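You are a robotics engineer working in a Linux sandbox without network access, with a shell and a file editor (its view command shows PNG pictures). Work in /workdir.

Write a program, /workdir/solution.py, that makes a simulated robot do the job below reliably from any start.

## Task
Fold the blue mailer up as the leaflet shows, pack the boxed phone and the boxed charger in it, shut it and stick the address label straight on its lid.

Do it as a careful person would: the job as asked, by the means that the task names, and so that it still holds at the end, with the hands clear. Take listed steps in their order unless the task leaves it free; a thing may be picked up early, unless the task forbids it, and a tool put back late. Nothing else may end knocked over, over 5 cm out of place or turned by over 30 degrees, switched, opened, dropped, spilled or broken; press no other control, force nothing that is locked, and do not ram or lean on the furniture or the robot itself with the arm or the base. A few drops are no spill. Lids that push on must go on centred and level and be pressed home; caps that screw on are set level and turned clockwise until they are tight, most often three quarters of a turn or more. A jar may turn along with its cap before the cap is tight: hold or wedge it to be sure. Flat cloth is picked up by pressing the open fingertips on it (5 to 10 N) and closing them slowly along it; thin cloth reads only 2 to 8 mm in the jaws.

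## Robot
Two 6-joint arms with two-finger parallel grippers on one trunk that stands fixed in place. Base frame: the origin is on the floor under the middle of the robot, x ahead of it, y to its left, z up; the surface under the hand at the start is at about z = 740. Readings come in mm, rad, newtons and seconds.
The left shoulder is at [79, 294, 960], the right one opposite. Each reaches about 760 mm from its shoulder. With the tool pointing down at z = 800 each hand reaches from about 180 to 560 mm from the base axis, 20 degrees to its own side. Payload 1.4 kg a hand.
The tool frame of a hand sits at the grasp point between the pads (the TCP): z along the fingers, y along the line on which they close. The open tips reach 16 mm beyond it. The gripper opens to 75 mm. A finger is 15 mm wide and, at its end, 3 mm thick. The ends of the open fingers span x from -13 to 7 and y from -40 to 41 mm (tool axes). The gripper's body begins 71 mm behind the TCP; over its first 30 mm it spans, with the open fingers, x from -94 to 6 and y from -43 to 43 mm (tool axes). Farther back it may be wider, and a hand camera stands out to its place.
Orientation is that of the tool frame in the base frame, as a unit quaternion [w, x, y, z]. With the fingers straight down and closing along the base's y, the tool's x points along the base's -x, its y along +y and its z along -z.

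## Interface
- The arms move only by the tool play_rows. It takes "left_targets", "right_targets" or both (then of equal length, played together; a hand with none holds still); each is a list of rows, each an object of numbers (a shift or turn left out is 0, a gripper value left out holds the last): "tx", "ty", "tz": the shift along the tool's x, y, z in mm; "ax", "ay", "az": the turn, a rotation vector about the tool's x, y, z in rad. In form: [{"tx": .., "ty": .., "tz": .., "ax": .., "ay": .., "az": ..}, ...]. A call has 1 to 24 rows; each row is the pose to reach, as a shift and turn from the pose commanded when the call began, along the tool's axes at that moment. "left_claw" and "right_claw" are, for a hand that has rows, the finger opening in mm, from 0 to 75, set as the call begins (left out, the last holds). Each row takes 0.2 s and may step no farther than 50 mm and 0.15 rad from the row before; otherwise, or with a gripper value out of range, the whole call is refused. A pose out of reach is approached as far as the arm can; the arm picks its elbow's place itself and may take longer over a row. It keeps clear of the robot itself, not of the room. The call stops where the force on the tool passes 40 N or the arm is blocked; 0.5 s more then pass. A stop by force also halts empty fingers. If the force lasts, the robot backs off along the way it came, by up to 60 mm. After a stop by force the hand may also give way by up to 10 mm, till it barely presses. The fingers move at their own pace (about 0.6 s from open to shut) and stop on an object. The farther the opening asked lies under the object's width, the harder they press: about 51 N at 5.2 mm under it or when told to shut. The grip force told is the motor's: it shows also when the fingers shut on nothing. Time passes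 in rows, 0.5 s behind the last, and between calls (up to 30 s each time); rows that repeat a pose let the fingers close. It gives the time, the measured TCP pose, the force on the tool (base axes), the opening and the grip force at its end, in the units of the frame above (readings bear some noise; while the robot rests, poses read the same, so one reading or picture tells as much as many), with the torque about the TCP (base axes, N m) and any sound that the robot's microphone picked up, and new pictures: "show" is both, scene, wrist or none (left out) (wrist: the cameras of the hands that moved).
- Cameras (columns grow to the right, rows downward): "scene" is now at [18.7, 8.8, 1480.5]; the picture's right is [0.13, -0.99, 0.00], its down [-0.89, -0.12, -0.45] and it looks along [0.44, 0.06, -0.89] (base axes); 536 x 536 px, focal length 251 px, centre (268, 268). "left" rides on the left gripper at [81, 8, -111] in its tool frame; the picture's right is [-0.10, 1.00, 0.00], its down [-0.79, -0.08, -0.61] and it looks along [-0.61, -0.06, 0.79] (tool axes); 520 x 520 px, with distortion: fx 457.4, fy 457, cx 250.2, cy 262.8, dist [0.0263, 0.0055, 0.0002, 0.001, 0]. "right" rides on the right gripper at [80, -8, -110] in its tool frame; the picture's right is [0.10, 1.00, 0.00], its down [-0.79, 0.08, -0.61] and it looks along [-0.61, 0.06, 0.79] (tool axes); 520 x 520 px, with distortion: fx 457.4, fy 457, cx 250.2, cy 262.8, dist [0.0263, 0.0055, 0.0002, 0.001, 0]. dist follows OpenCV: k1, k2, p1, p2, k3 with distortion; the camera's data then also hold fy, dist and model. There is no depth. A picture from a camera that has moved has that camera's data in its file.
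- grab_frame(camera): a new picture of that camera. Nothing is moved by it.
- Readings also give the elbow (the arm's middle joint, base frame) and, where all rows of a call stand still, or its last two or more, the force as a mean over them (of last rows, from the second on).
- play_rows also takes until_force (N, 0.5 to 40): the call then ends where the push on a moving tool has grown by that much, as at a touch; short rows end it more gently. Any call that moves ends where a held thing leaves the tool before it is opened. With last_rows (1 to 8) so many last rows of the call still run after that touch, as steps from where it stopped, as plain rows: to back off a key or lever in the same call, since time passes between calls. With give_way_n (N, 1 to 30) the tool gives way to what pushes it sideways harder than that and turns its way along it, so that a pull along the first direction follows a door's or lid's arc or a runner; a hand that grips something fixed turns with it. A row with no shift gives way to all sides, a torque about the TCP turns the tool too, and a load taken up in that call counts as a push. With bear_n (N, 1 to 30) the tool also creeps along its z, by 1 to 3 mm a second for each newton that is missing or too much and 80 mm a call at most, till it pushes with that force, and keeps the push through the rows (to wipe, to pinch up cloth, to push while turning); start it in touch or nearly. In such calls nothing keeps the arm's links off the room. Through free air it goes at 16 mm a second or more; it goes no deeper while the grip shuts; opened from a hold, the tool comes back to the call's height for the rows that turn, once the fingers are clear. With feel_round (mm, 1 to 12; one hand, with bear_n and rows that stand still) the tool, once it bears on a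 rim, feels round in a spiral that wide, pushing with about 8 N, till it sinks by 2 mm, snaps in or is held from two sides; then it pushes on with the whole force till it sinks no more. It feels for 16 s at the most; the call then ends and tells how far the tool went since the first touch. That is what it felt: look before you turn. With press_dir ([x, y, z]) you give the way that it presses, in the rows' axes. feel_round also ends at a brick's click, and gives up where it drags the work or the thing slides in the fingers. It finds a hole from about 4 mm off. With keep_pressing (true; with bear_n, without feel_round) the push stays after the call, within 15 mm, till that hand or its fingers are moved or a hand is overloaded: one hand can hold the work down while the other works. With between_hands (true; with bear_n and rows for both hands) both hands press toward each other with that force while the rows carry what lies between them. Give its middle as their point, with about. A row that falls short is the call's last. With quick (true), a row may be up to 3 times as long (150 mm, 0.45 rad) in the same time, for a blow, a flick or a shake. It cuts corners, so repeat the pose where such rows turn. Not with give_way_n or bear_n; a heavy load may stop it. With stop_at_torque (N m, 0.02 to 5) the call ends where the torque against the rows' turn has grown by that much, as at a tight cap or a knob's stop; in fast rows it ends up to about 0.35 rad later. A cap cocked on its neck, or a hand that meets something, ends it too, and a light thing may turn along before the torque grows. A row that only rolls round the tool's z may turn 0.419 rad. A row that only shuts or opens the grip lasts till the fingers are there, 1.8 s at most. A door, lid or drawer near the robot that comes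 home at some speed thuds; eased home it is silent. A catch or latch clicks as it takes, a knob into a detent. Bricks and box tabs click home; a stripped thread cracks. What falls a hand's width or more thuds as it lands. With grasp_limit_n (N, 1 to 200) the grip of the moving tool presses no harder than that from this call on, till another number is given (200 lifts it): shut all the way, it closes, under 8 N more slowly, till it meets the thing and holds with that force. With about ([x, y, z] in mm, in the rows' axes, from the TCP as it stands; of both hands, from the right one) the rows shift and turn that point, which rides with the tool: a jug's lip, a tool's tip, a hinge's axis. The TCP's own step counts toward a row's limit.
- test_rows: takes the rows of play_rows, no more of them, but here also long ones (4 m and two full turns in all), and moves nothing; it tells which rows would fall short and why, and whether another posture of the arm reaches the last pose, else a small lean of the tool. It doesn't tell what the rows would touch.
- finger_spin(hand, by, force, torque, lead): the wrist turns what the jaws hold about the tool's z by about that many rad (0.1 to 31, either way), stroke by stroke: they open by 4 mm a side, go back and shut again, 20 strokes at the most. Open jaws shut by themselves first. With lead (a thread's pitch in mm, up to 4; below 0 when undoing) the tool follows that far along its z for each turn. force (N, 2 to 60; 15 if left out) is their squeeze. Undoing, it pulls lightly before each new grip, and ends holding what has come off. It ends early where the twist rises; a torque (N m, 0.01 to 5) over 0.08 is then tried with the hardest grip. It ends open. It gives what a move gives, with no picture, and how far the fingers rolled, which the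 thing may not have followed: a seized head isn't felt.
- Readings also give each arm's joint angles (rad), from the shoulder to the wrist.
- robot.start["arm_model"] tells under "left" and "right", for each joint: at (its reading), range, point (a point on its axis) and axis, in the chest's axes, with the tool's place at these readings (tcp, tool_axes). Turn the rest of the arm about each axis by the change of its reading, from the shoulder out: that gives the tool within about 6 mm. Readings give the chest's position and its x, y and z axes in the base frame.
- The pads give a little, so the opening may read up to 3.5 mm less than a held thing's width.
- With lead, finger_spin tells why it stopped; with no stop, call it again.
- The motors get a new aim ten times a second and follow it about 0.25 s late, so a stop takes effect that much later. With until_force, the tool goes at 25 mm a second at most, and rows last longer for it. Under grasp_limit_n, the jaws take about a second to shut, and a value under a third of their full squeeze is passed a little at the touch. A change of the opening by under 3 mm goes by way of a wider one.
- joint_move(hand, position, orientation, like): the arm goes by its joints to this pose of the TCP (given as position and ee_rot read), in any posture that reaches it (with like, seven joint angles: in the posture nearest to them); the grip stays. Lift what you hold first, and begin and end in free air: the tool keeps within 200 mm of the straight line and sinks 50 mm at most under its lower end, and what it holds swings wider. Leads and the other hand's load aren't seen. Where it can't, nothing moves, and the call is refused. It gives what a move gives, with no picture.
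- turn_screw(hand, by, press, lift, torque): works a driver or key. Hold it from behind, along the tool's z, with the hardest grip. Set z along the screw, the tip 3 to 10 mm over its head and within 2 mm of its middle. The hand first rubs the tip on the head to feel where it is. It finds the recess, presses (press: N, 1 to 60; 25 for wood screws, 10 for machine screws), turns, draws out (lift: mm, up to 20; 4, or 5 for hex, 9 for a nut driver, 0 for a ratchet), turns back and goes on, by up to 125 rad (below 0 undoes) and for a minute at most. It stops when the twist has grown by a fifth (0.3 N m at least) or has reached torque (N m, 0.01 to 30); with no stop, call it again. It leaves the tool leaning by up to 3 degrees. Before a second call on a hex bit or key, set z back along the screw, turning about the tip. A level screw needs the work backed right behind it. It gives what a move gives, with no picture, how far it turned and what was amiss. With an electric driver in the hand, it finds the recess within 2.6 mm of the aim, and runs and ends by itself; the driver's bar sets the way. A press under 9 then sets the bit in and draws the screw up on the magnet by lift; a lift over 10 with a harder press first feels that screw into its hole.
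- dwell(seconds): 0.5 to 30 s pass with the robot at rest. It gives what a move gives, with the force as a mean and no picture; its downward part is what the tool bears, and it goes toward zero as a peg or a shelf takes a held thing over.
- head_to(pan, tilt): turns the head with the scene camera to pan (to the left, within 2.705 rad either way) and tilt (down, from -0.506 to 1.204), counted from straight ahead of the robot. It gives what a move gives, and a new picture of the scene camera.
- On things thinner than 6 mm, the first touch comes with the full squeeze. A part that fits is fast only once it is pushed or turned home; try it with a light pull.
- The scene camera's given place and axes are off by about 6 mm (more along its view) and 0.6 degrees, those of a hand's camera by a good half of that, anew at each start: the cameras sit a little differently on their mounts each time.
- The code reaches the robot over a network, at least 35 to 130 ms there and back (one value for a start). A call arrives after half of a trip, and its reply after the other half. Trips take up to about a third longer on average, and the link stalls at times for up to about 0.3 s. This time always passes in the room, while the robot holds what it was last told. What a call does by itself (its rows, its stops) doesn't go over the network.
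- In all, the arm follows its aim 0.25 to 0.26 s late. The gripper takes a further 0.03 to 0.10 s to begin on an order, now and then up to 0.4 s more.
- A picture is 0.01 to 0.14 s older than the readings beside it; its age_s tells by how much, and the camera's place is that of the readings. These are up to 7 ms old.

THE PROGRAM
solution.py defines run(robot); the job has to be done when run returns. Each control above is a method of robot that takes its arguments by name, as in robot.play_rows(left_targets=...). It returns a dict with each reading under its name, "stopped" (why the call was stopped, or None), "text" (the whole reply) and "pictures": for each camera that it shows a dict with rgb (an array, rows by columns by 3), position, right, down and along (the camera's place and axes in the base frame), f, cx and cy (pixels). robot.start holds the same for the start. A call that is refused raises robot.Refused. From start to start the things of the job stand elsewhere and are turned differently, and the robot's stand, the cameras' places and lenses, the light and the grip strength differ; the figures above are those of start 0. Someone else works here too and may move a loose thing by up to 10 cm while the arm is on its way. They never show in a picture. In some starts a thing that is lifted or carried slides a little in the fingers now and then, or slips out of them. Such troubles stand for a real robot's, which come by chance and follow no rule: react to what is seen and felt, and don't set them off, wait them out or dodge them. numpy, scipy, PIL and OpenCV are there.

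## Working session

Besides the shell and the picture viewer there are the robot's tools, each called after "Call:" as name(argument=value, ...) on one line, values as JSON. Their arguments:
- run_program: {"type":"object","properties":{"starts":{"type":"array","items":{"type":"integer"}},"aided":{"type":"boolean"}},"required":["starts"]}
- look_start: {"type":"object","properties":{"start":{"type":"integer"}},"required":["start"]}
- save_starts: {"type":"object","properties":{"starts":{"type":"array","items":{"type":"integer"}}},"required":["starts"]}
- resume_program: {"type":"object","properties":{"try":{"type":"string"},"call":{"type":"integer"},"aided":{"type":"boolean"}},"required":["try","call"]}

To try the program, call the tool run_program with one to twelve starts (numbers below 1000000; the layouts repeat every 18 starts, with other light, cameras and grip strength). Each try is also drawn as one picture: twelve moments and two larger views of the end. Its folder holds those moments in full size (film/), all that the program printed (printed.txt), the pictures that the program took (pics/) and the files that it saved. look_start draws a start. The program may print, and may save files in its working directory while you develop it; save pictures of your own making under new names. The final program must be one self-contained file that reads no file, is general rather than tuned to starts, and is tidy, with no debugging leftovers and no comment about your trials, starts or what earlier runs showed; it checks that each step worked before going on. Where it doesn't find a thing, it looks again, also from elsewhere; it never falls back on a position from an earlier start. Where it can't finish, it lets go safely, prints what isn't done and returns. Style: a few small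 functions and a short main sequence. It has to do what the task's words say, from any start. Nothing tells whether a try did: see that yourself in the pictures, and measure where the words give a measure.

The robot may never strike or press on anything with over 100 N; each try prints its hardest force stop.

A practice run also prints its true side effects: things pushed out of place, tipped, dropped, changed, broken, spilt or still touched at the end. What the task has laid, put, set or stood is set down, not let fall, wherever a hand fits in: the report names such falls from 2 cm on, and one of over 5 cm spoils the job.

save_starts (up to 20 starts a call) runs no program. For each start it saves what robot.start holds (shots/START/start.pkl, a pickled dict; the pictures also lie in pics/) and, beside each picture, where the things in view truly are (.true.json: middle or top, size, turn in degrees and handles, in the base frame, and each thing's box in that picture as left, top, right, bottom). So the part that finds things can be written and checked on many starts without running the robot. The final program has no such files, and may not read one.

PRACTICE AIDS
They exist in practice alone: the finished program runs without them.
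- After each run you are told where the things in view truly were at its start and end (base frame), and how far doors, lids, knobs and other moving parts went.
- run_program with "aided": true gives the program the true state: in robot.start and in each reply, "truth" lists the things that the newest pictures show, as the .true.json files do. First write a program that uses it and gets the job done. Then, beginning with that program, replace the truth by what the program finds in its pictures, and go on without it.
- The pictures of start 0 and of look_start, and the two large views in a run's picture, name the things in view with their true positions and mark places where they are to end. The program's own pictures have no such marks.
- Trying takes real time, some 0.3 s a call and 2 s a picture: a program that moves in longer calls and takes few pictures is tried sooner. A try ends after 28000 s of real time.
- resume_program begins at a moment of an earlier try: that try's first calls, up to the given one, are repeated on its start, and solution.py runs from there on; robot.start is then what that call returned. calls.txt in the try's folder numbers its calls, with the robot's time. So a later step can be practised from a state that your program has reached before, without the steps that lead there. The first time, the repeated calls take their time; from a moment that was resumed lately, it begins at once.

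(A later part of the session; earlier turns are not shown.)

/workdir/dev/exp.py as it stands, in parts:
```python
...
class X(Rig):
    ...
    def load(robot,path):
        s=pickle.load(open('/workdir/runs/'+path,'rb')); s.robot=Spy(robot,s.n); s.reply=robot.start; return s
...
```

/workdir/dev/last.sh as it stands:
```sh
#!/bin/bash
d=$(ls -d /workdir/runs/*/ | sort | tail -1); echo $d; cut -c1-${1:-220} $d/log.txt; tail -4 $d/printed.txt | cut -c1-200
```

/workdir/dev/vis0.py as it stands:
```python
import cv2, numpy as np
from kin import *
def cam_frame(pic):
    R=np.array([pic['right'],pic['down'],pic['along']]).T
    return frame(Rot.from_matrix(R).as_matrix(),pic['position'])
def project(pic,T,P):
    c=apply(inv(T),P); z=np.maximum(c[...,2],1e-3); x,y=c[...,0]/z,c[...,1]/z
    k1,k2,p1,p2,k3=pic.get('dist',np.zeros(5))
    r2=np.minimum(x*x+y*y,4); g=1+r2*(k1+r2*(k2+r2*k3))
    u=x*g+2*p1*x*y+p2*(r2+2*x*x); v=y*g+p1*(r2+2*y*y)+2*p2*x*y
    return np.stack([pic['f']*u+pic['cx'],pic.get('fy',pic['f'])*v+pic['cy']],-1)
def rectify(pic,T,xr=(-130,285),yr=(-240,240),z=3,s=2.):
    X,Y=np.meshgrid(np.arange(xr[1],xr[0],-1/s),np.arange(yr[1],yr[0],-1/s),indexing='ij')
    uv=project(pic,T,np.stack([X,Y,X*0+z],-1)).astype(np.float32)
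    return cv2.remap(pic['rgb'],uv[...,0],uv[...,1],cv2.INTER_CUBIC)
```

Call:
run_program(starts=[0], aided=true)

```text
start 0: the program crashed; ended at 15 s after 10 calls; force stops 0; side effects: none; picture: runs/061_start0/film.png
truly, at the start (base frame, mm): blue mailer middle [376.0, 36.0, 741.0], turned -86.0 degrees; boxed phone middle [547.0, -158.0, 749.0], turned 46.0 degrees; blue mailer inside top [380.0, 37.0, 743.0], turned -86.0 degrees; boxed charger middle [366.0, -279.0, 750.0], turned 77.0 degrees; address label middle [414.0, 384.0, 815.0], turned -90.0 degrees; blue mailer left wall top middle [363.0, 196.0, 741.0], turned to -0.0 degrees (shut 90.0, open 0.0); blue mailer left outer wall middle [366.0, 161.0, 741.0], turned to -0.0 degrees (shut 90.0, open 0.0); blue mailer left inner wall middle [360.0, 229.0, 741.0], turned to -0.0 degrees (shut 90.0, open 0.0); blue mailer left front ear middle [286.0, 142.0, 741.0], turned to -0.0 degrees (shut 90.0, open 0.0); blue mailer left back ear middle [448.0, 155.0, 741.0], turned to 0.0 degrees (shut 90.0, open 0.0); blue mailer front wall middle [293.0, 30.0, 741.0], turned to 0.0 degrees (shut 90.0, open 0.0); blue mailer right front ear middle [303.0, -82.0, 741.0], turned to -0.0 degrees (shut 90.0, open 0.0); blue mailer back wall middle [459.0, 43.0, 741.0], turned to -0.0 degrees (shut 90.0, open 0.0); blue mailer left lid wing middle [531.0, 154.0, 741.0], turned to 0.0 degrees (shut 90.0, open 0.0); label feeder middle [457.0, 384.0, 777.0], turned -90.0 degrees; blue mailer right inner wall middle [391.0, -157.0, 741.0], turned to -0.0 degrees (shut 90.0, open 0.0)
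truly, at the end (base frame, mm): blue mailer middle [376.0, 36.0, 741.0], turned -86.0 degrees; boxed phone middle [547.0, -158.0, 749.0], turned 46.0 degrees; blue mailer inside top [380.0, 37.0, 743.0], turned -86.0 degrees; boxed charger middle [366.0, -279.0, 750.0], turned 77.0 degrees; address label middle [414.0, 384.0, 815.0], turned -90.0 degrees; blue mailer left wall top middle [363.0, 196.0, 741.0], turned to -0.0 degrees (shut 90.0, open 0.0); blue mailer left inner wall middle [360.0, 229.0, 741.0], turned to -0.0 degrees (shut 90.0, open 0.0); blue mailer left outer wall middle [366.0, 161.0, 741.0], turned to -0.0 degrees (shut 90.0, open 0.0); blue mailer left front ear middle [286.0, 142.0, 741.0], turned to -0.0 degrees (shut 90.0, open 0.0); blue mailer left back ear middle [448.0, 155.0, 741.0], turned to 0.0 degrees (shut 90.0, open 0.0); blue mailer front wall middle [293.0, 30.0, 741.0], turned to 0.0 degrees (shut 90.0, open 0.0); blue mailer left lid wing middle [531.0, 154.0, 741.0], turned to 0.0 degrees (shut 90.0, open 0.0); blue mailer back wall middle [459.0, 43.0, 741.0], turned to -0.0 degrees (shut 90.0, open 0.0); label feeder middle [457.0, 384.0, 777.0], turned -90.0 degrees; blue mailer lid middle [540.0, 49.0, 741.0], turned to -0.0 degrees (shut 90.0, open 0.0); blue mailer right front ear middle [303.0, -82.0, 741.0], turned to -0.0 degrees (shut 90.0, open 0.0)
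truly, parts that move: blue mailer left wall top turns from 90 (shut) to 0 (open) degrees: -0 at the start, -0 to -0 on the way, -0 at the end; blue mailer left outer wall turns from 90 (shut) to 0 (open) degrees: -0 at the start, -0 to -0 on the way, -0 at the end; blue mailer left inner wall turns from 90 (shut) to 0 (open) degrees: -0 at the start, -0 to -0 on the way, -0 at the end; blue mailer left front ear turns from 90 (shut) to 0 (open) degrees: -0 at the start, -0 to -0 on the way, -0 at the end; blue mailer left back ear turns from 90 (shut) to 0 (open) degrees: 0 at the start, 0 to 0 on the way, 0 at the end; blue mailer front wall turns from 90 (shut) to 0 (open) degrees: 0 at the start, 0 to 0 on the way, 0 at the end; blue mailer right front ear turns from 90 (shut) to 0 (open) degrees: -0 at the start, -0 to -0 on the way, -0 at the end; blue mailer back wall turns from 90 (shut) to 0 (open) degrees: -0 at the start, -0 to -0 on the way, -0 at the end
Traceback (most recent call last):
  File "solution.py", line 13, in run
    x.go(left=[at([360,200,80],R)],step=20,show='wrist',tag='moved'); lab(x); x.keep('label')
                                                                              ~~~~~~^^^^^^^^^
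  File "/workdir/dev/exp.py", line 74, in keep
    pickle.dump(s,open(f'state_{name}.pkl','wb')); s.robot=rob; s.reply=rep; print('KEEP',name,rob.n)
    ~~~~~~~~~~~^^^^^^^^^^^^^^^^^^^^^^^^^^^^^^^^^^
AttributeError: Can't get local object 'run.<locals>.<lambda>'

During handling of the above exception, another exception occurred:

Traceback (most recent call last):
  File "solution.py", line 14, in run
    finally: x.sheet(3,520)
             ~~~~~~~^^^^^^^
  File "/workdir/dev/exp.py", line 80, in sheet
    for n,c,tag,p in s.robot.pics:
                     ^^^^^^^^^^^^
AttributeError: 'NoneType' object has no attribute 'pics'
```

```bash
cd /workdir/dev; ./last.sh 200
```

```text
/workdir/runs/061_start0/
  5 down       l [379.9 384.3  68. ] e[-1.1  0.3 -2. ] f[ 0.2 -0.1  0.6] w75 r3 | M[376, 36, 741] 4 t0  
   label {'name': 'address label', 'centre': [414.0, 384.0, 815.0], 'size': [60.0, 80.0, 0.0], 'yaw': -90.0, 'tilt': 0, 'foot_top_z': [815.0, 816.0]} 0.1
   ! 6 ['stopped in row 4 (left hand): the held thing left the tool; the commanded pose is now the measured one']
  6 57         l [380.  385.2  75.5] e[0. 0. 0.] f[-0.2  0.2 -2.5] w60 r2 | M[376, 36, 741] 4 t0  
   label {'name': 'address label', 'centre': [414.0, 384.0, 818.0], 'size': [60.0, 80.0, 0.0], 'yaw': -90.0, 'tilt': 0, 'foot_top_z': [813.0, 822.0]} 0.1
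  7 up         l [381.9 384.3  86.1] e[0.9 0.3 1.1] f[ 0.  -0.1  0.7] w57 r3 | M[376, 36, 741] 4 t0  
   label {'name': 'address label', 'centre': [414.0, 384.0, 815.0], 'size': [60.0, 80.0, 0.0], 'yaw': -90.0, 'tilt': 1, 'foot_top_z': [814.0, 816.0]} 0.1
  8 up         l [384.6 384.5 110.1] e[-0.4  0.5  0.1] f[ 0.2 -0.2  1.4] w57 r3 | M[376, 36, 741] 4 t0  
   label {'name': 'address label', 'centre': [414.0, 384.0, 815.0], 'size': [60.0, 80.0, 0.0], 'yaw': -90.0, 'tilt': 1, 'foot_top_z': [814.0, 816.0]} 0.1
  9 up         l [384.9 384.5 149.3] e[-0.1  0.5 -0.7] f[ 0.1 -0.2  1.8] w57 r3 | M[376, 36, 741] 4 t0  
   label {'name': 'address label', 'centre': [414.0, 384.0, 815.0], 'size': [60.0, 80.0, 0.0], 'yaw': -90.0, 'tilt': 1, 'foot_top_z': [814.0, 816.0]} 0.0
 10 moved      l [356.9 200.1  77.5] e[-3.1  0.1 -2.5] f[ 0.  -0.   1.8] w57 r2 | M[376, 36, 741] 4 t0  
   label {'name': 'address label', 'centre': [414.0, 384.0, 815.0], 'size': [60.0, 80.0, 0.0], 'yaw': -90.0, 'tilt': 1, 'foot_top_z': [814.0, 816.0]} 0.0
  File "/workdir/dev/exp.py", line 80, in sheet
    for n,c,tag,p in s.robot.pics:
                     ^^^^^^^^^^^^
AttributeError: 'NoneType' object has no attribute 'pics'
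```

View /workdir/v/s0.png

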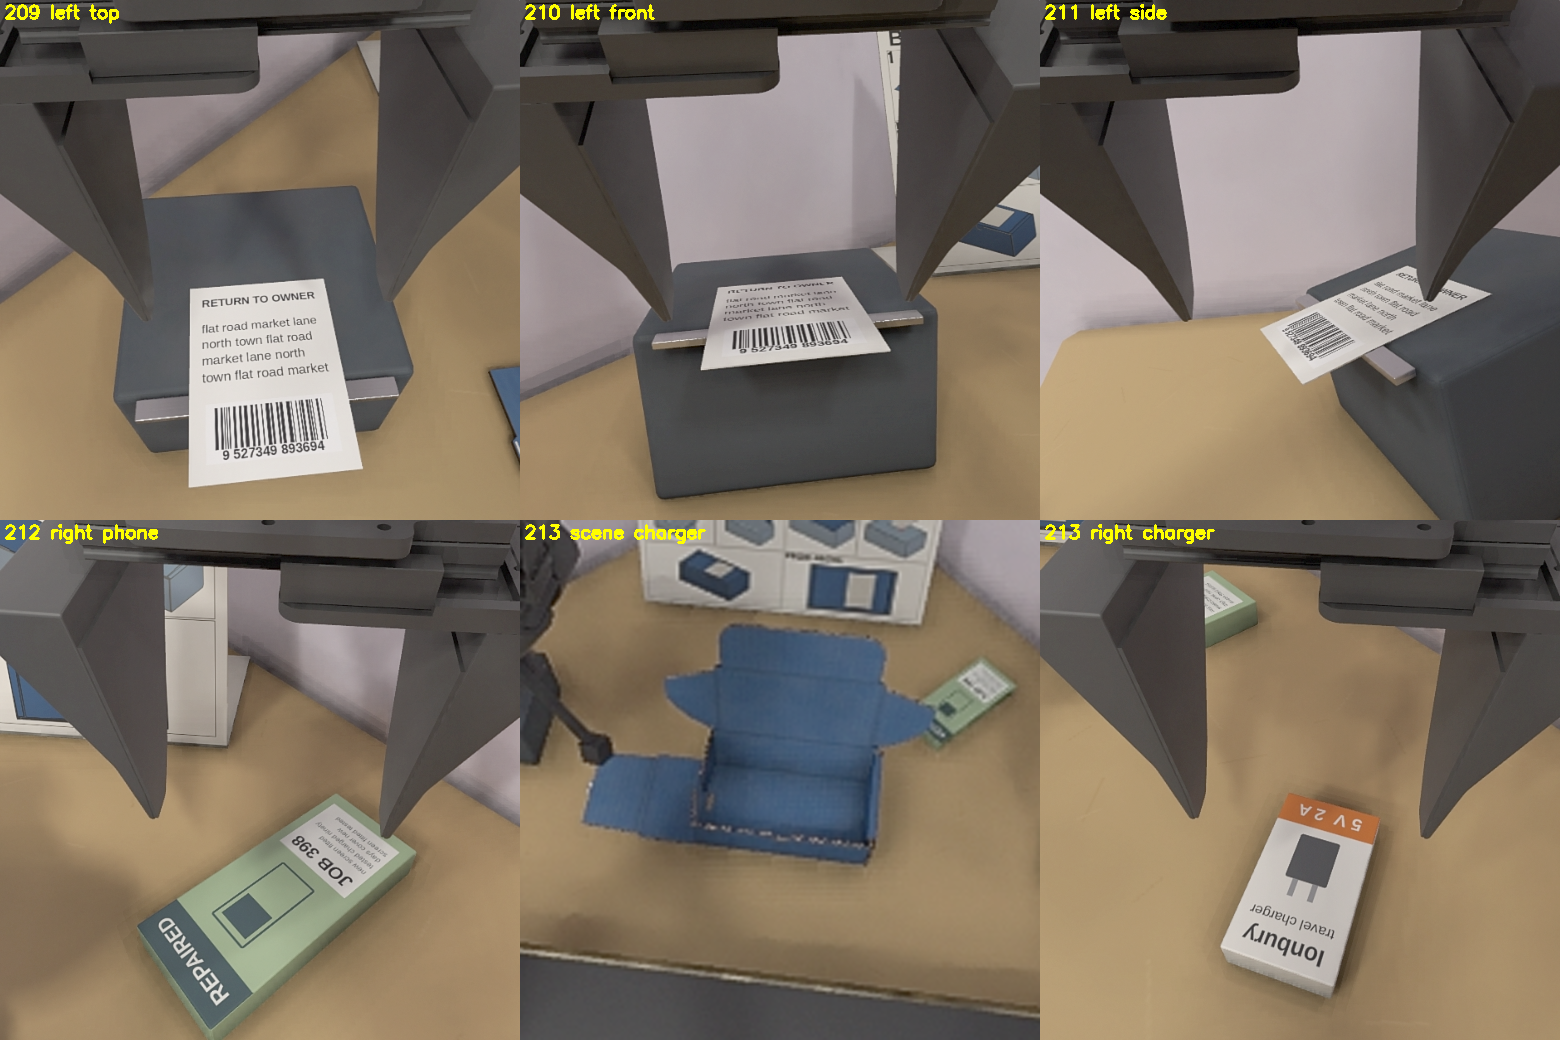

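```bash
cd /workdir/runs/061_start0; ls pics; cat calls.txt | cut -c1-200; python - <<'E'
import cv2,glob,numpy as np
F=sorted(glob.glob('pics/*left.png'))[1:4]
cv2.imwrite('/workdir/v/a.png',np.hstack([cv2.imread(f)[::-1,::-1] for f in F]))
E
```

```text
000_left.json
000_left.png
000_right.json
000_right.png
000_scene.json
000_scene.png
006_left.json
006_left.png
007_left.json
007_left.png
008_left.json
008_left.png
009_left.json
009_left.png
011_left.json
011_left.png
012_left.json
012_left.png
1 2.5 s play_rows
2 3.3 s play_rows
3 4.1 s play_rows
4 5.3 s play_rows
5 6.1 s play_rows
6 7.6 s play_rows
7 9.0 s play_rows
8 10.8 s play_rows
9 12.5 s play_rows
10 15.1 s play_rows
```

View /workdir/v/a.png

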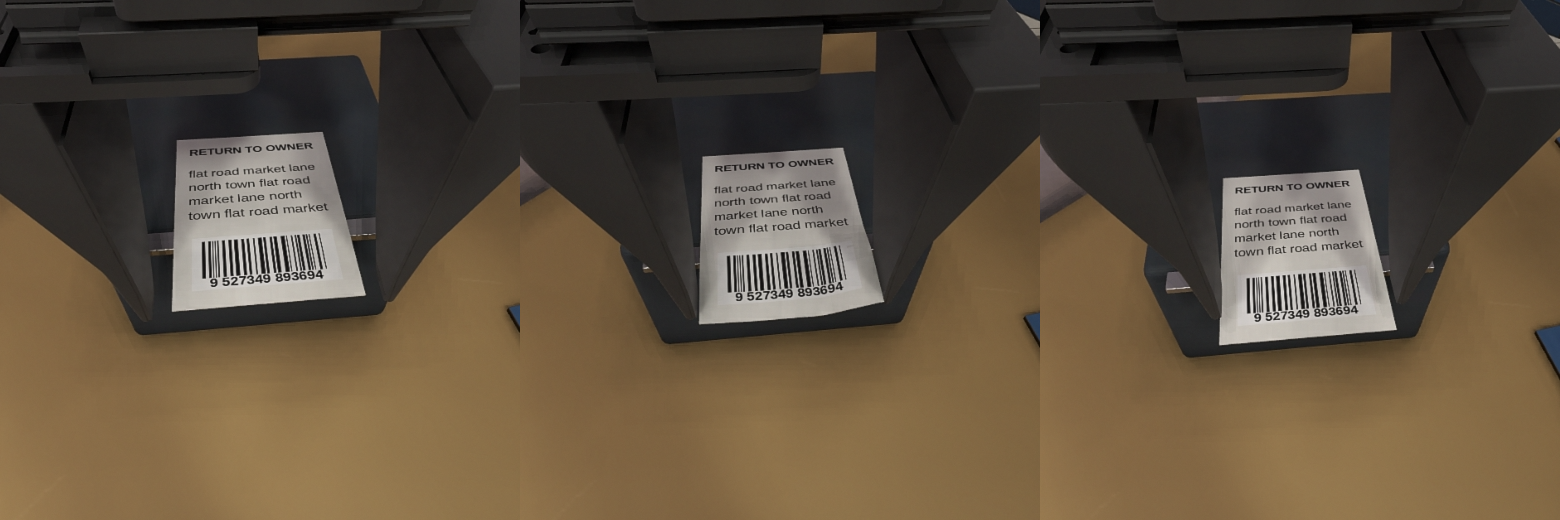

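```bash
cd /workdir/dev
cat > t.py <<'E'
import pickle,json,cv2,numpy as np
from vis0 import *
ims=[]
for k in range(18):
    S=pickle.load(open(f'/workdir/shots/{k}/start.pkl','rb')); p=S['pictures']['scene']
    T={}
    for c in ('scene','left','right'):
        for t in json.load(open(f'/workdir/shots/{k}/pics/000_{c}.true.json')): T[t['name']]=t
    f=lambda n:(' '.join(str(int(v)) for v in T[n]['centre'][:2])+f" {T[n]['yaw']+90:.0f}") if n in T else '-'
    print(k,*[f'{n[-7:]} {f(n):14s}' for n in ('blue mailer','address label','boxed phone','boxed charger')],T['address label']['size'],T['address label']['centre'][2],T['boxed phone']['size'],T['boxed charger']['size'])
    m=T['blue mailer']['centre']; u=project(p,cam_frame(p),np.array([m[0]+315,m[1],790])).astype(int)
    ims.append(cv2.resize(p['rgb'][u[1]-30:u[1]+22,u[0]-70:u[0]+70,::-1],None,fx=3.6,fy=3.6,interpolation=cv2.INTER_CUBIC))
cv2.imwrite('/workdir/v/a.png',np.vstack([np.hstack(ims[i:i+3]) for i in range(0,18,3)]))
E
python t.py
```

```text
Traceback (most recent call last):
  File "/workdir/dev/t.py", line 8, in <module>
    for t in json.load(open(f'/workdir/shots/{k}/pics/000_{c}.true.json')): T[t['name']]=t
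                                                                              ~^^^^^^^^
TypeError: string indices must be integers, not 'str'
```

View /workdir/v/a.png

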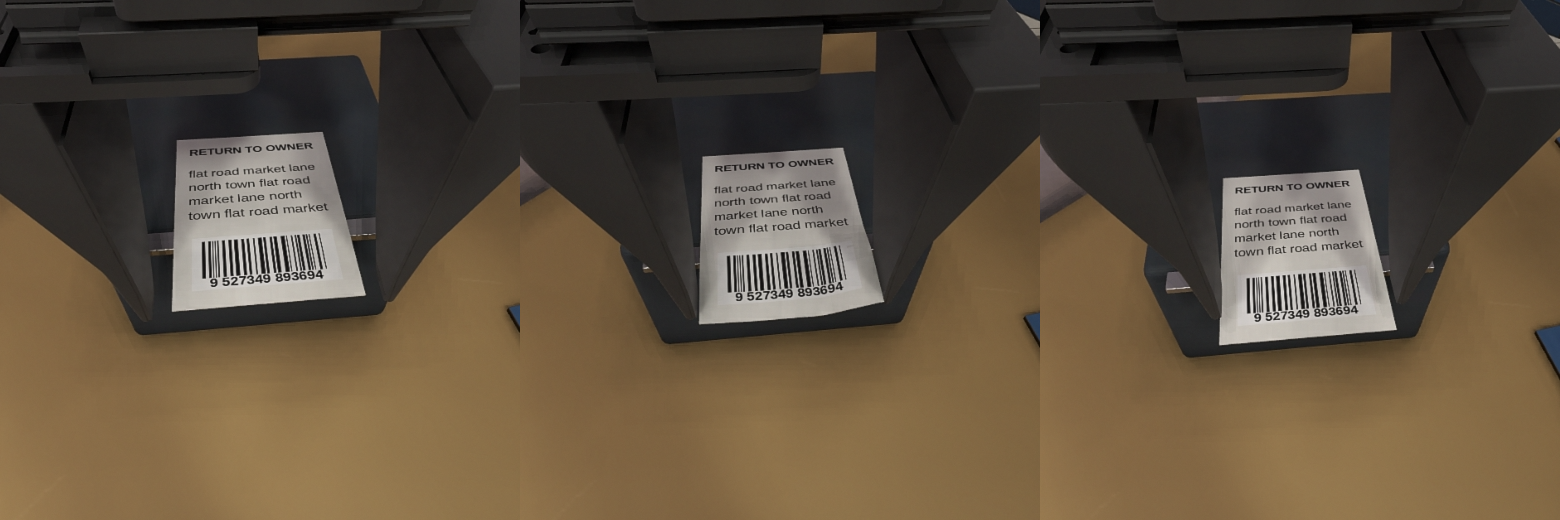

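```bash
cd /workdir/dev; sed -i "s/\.true\.json')): T/.true.json'))['things']: T/" t.py; python t.py
```

```text
0  mailer 376 36 4       s label 414 384 0      d phone 547 -158 136   charger 366 -279 167   [60.0, 80.0, 0.0] 815.0 [56.0, 128.0, 19.0] [46.0, 78.0, 20.0]
1  mailer 463 248 -8     s label 390 582 11     d phone 478 -124 51    charger 563 17 237     [60.0, 80.0, 0.0] 815.0 [56.0, 128.0, 19.0] [46.0, 78.0, 20.0]
2  mailer 428 134 17     s label 444 425 10     d phone 393 -251 55    charger 574 -226 70    [60.0, 80.0, 0.0] 815.0 [56.0, 128.0, 19.0] [46.0, 78.0, 20.0]
3  mailer 367 50 -6      s label 468 358 -11    d phone 354 -320 194   charger 474 -181 45    [60.0, 80.0, 0.0] 815.0 [56.0, 128.0, 19.0] [46.0, 78.0, 20.0]
4  mailer 440 -14 -15    s label 462 419 -14    d phone 364 -302 154   charger 546 -330 62    [60.0, 80.0, 0.0] 815.0 [56.0, 128.0, 19.0] [46.0, 78.0, 20.0]
5  mailer 419 102 -31    s label 375 544 -4     d phone 368 -188 267   charger 546 -204 137   [60.0, 80.0, 0.0] 815.0 [56.0, 128.0, 19.0] [46.0, 78.0, 20.0]
6  mailer 364 65 33      s label 397 407 22     d phone 240 -214 52    charger 351 -260 264   [60.0, 80.0, 0.0] 815.0 [56.0, 128.0, 19.0] [46.0, 78.0, 20.0]
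7  mailer 420 10 11      s label 353 388 -19    d phone 402 -365 123   charger 501 -314 72    [60.0, 80.0, 0.0] 815.0 [56.0, 128.0, 19.0] [46.0, 78.0, 20.0]
8  mailer 440 92 20      s label 416 495 21     d phone 627 -104 -18   charger 430 -237 91    [60.0, 80.0, 0.0] 815.0 [56.0, 128.0, 19.0] [46.0, 78.0, 20.0]
9  mailer 317 37 -30     s label 405 331 20     d phone 257 -281 70    charger 465 -353 232   [60.0, 80.0, 0.0] 815.0 [56.0, 128.0, 19.0] [46.0, 78.0, 20.0]
10  mailer 416 26 18      s label 425 374 -12    d phone 413 -379 85    charger 514 -248 8     [60.0, 80.0, 0.0] 815.0 [56.0, 128.0, 19.0] [46.0, 78.0, 20.0]
11  mailer 371 120 -27    s label 394 444 -15    d phone 282 -300 150   charger 437 -247 135   [60.0, 80.0, 0.0] 815.0 [56.0, 128.0, 19.0] [46.0, 78.0, 20.0]
12  mailer 390 119 28     s label 327 424 -15    d phone 291 -231 217   charger 499 -257 -56   [60.0, 80.0, 0.0] 815.0 [56.0, 128.0, 19.0] [46.0, 78.0, 20.0]
13  mailer 410 77 -10     s label 366 457 5      d phone 329 -210 198   charger 478 -219 45    [60.0, 80.0, 0.0] 815.0 [56.0, 128.0, 19.0] [46.0, 78.0, 20.0]
14  mailer 403 11 -21     s label 356 364 18     d phone 408 -277 7     charger 563 -248 88    [60.0, 80.0, 0.0] 815.0 [56.0, 128.0, 19.0] [46.0, 78.0, 20.0]
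15  mailer 295 89 37      s label 293 396 33     d phone 254 -272 194   charger 449 -210 -14   [60.0, 80.0, 0.0] 815.0 [56.0, 128.0, 19.0] [46.0, 78.0, 20.0]
16  mailer 413 56 36      s label 451 334 24     d phone 326 -315 67    charger 474 -217 253   [60.0, 80.0, 0.0] 815.0 [56.0, 128.0, 19.0] [46.0, 78.0, 20.0]
17  mailer 362 111 -16    s label 393 434 8      d phone 363 -242 31    charger 548 -146 244   [60.0, 80.0, 0.0] 815.0 [56.0, 128.0, 19.0] [46.0, 78.0, 20.0]
```

View /workdir/v/a.png

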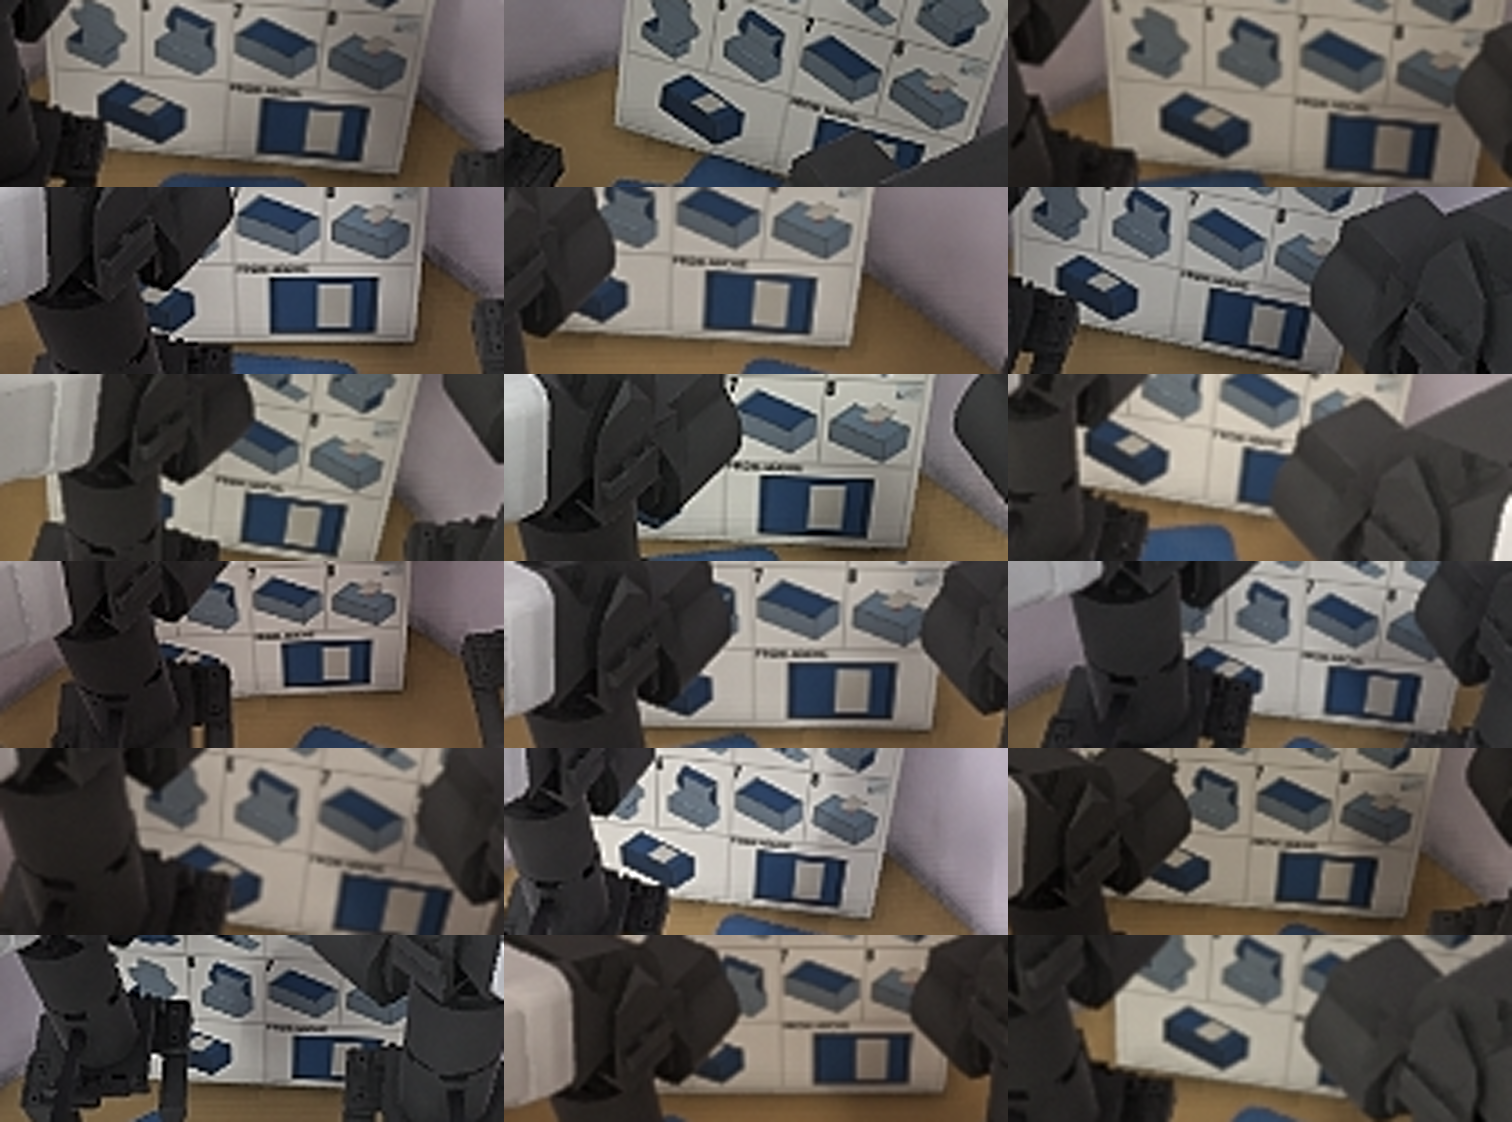

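```bash
cd /workdir; wc -l dev/*.py; cat solution.py
```

```text
   29 dev/box.py
   26 dev/clr.py
   19 dev/clr2.py
  144 dev/ctl.py
   33 dev/errm.py
  205 dev/exp.py
   35 dev/fitfk.py
   48 dev/geo.py
  107 dev/kin.py
   23 dev/lay.py
   24 dev/mkcal.py
   47 dev/opt.py
   35 dev/plan.py
   26 dev/raw.py
   33 dev/servo.py
   19 dev/srch.py
  217 dev/st.py
   22 dev/sweep_back.py
   13 dev/t.py
   11 dev/t2.py
   75 dev/tmpl.py
   15 dev/vis0.py
 1206 total
import sys; sys.path.insert(0,'/workdir/dev')
from st import *
def lab(x): print('   label',truth(x.robot.last).get('address label'), x.reply['left_finger_force'])
def run(robot):
    x=X(Spy(robot)); x.setup('start0'); M=x.M; x.M=frame(p=[0,0,740]); x.check=lambda:''
    try:
        R=tilt(0,0,0); P=lambda a,z,R=R:at([a,384,z],R)
        x.go(left=[P(340,200),P(381,110)],cl=75,step=35); x.go(left=P(381,85),settle=1); x.go(left=P(381,70),step=5,settle=1,show='wrist',tag='down'); lab(x)
        x.go(left=P(381,70),cl=57,hold=3,show='wrist',tag='57'); lab(x)
        x.go(left=[P(381,85)],step=3,show='wrist',tag='up'); lab(x)
        x.go(left=[P(385,110)],step=5,show='wrist',tag='up'); lab(x)
        x.go(left=[P(385,150)],step=8,show='wrist',tag='up'); lab(x)
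        x.go(left=[at([360,200,80],R)],step=20,show='wrist',tag='moved'); lab(x); x.keep('label')
    finally: x.sheet(3,520)
```

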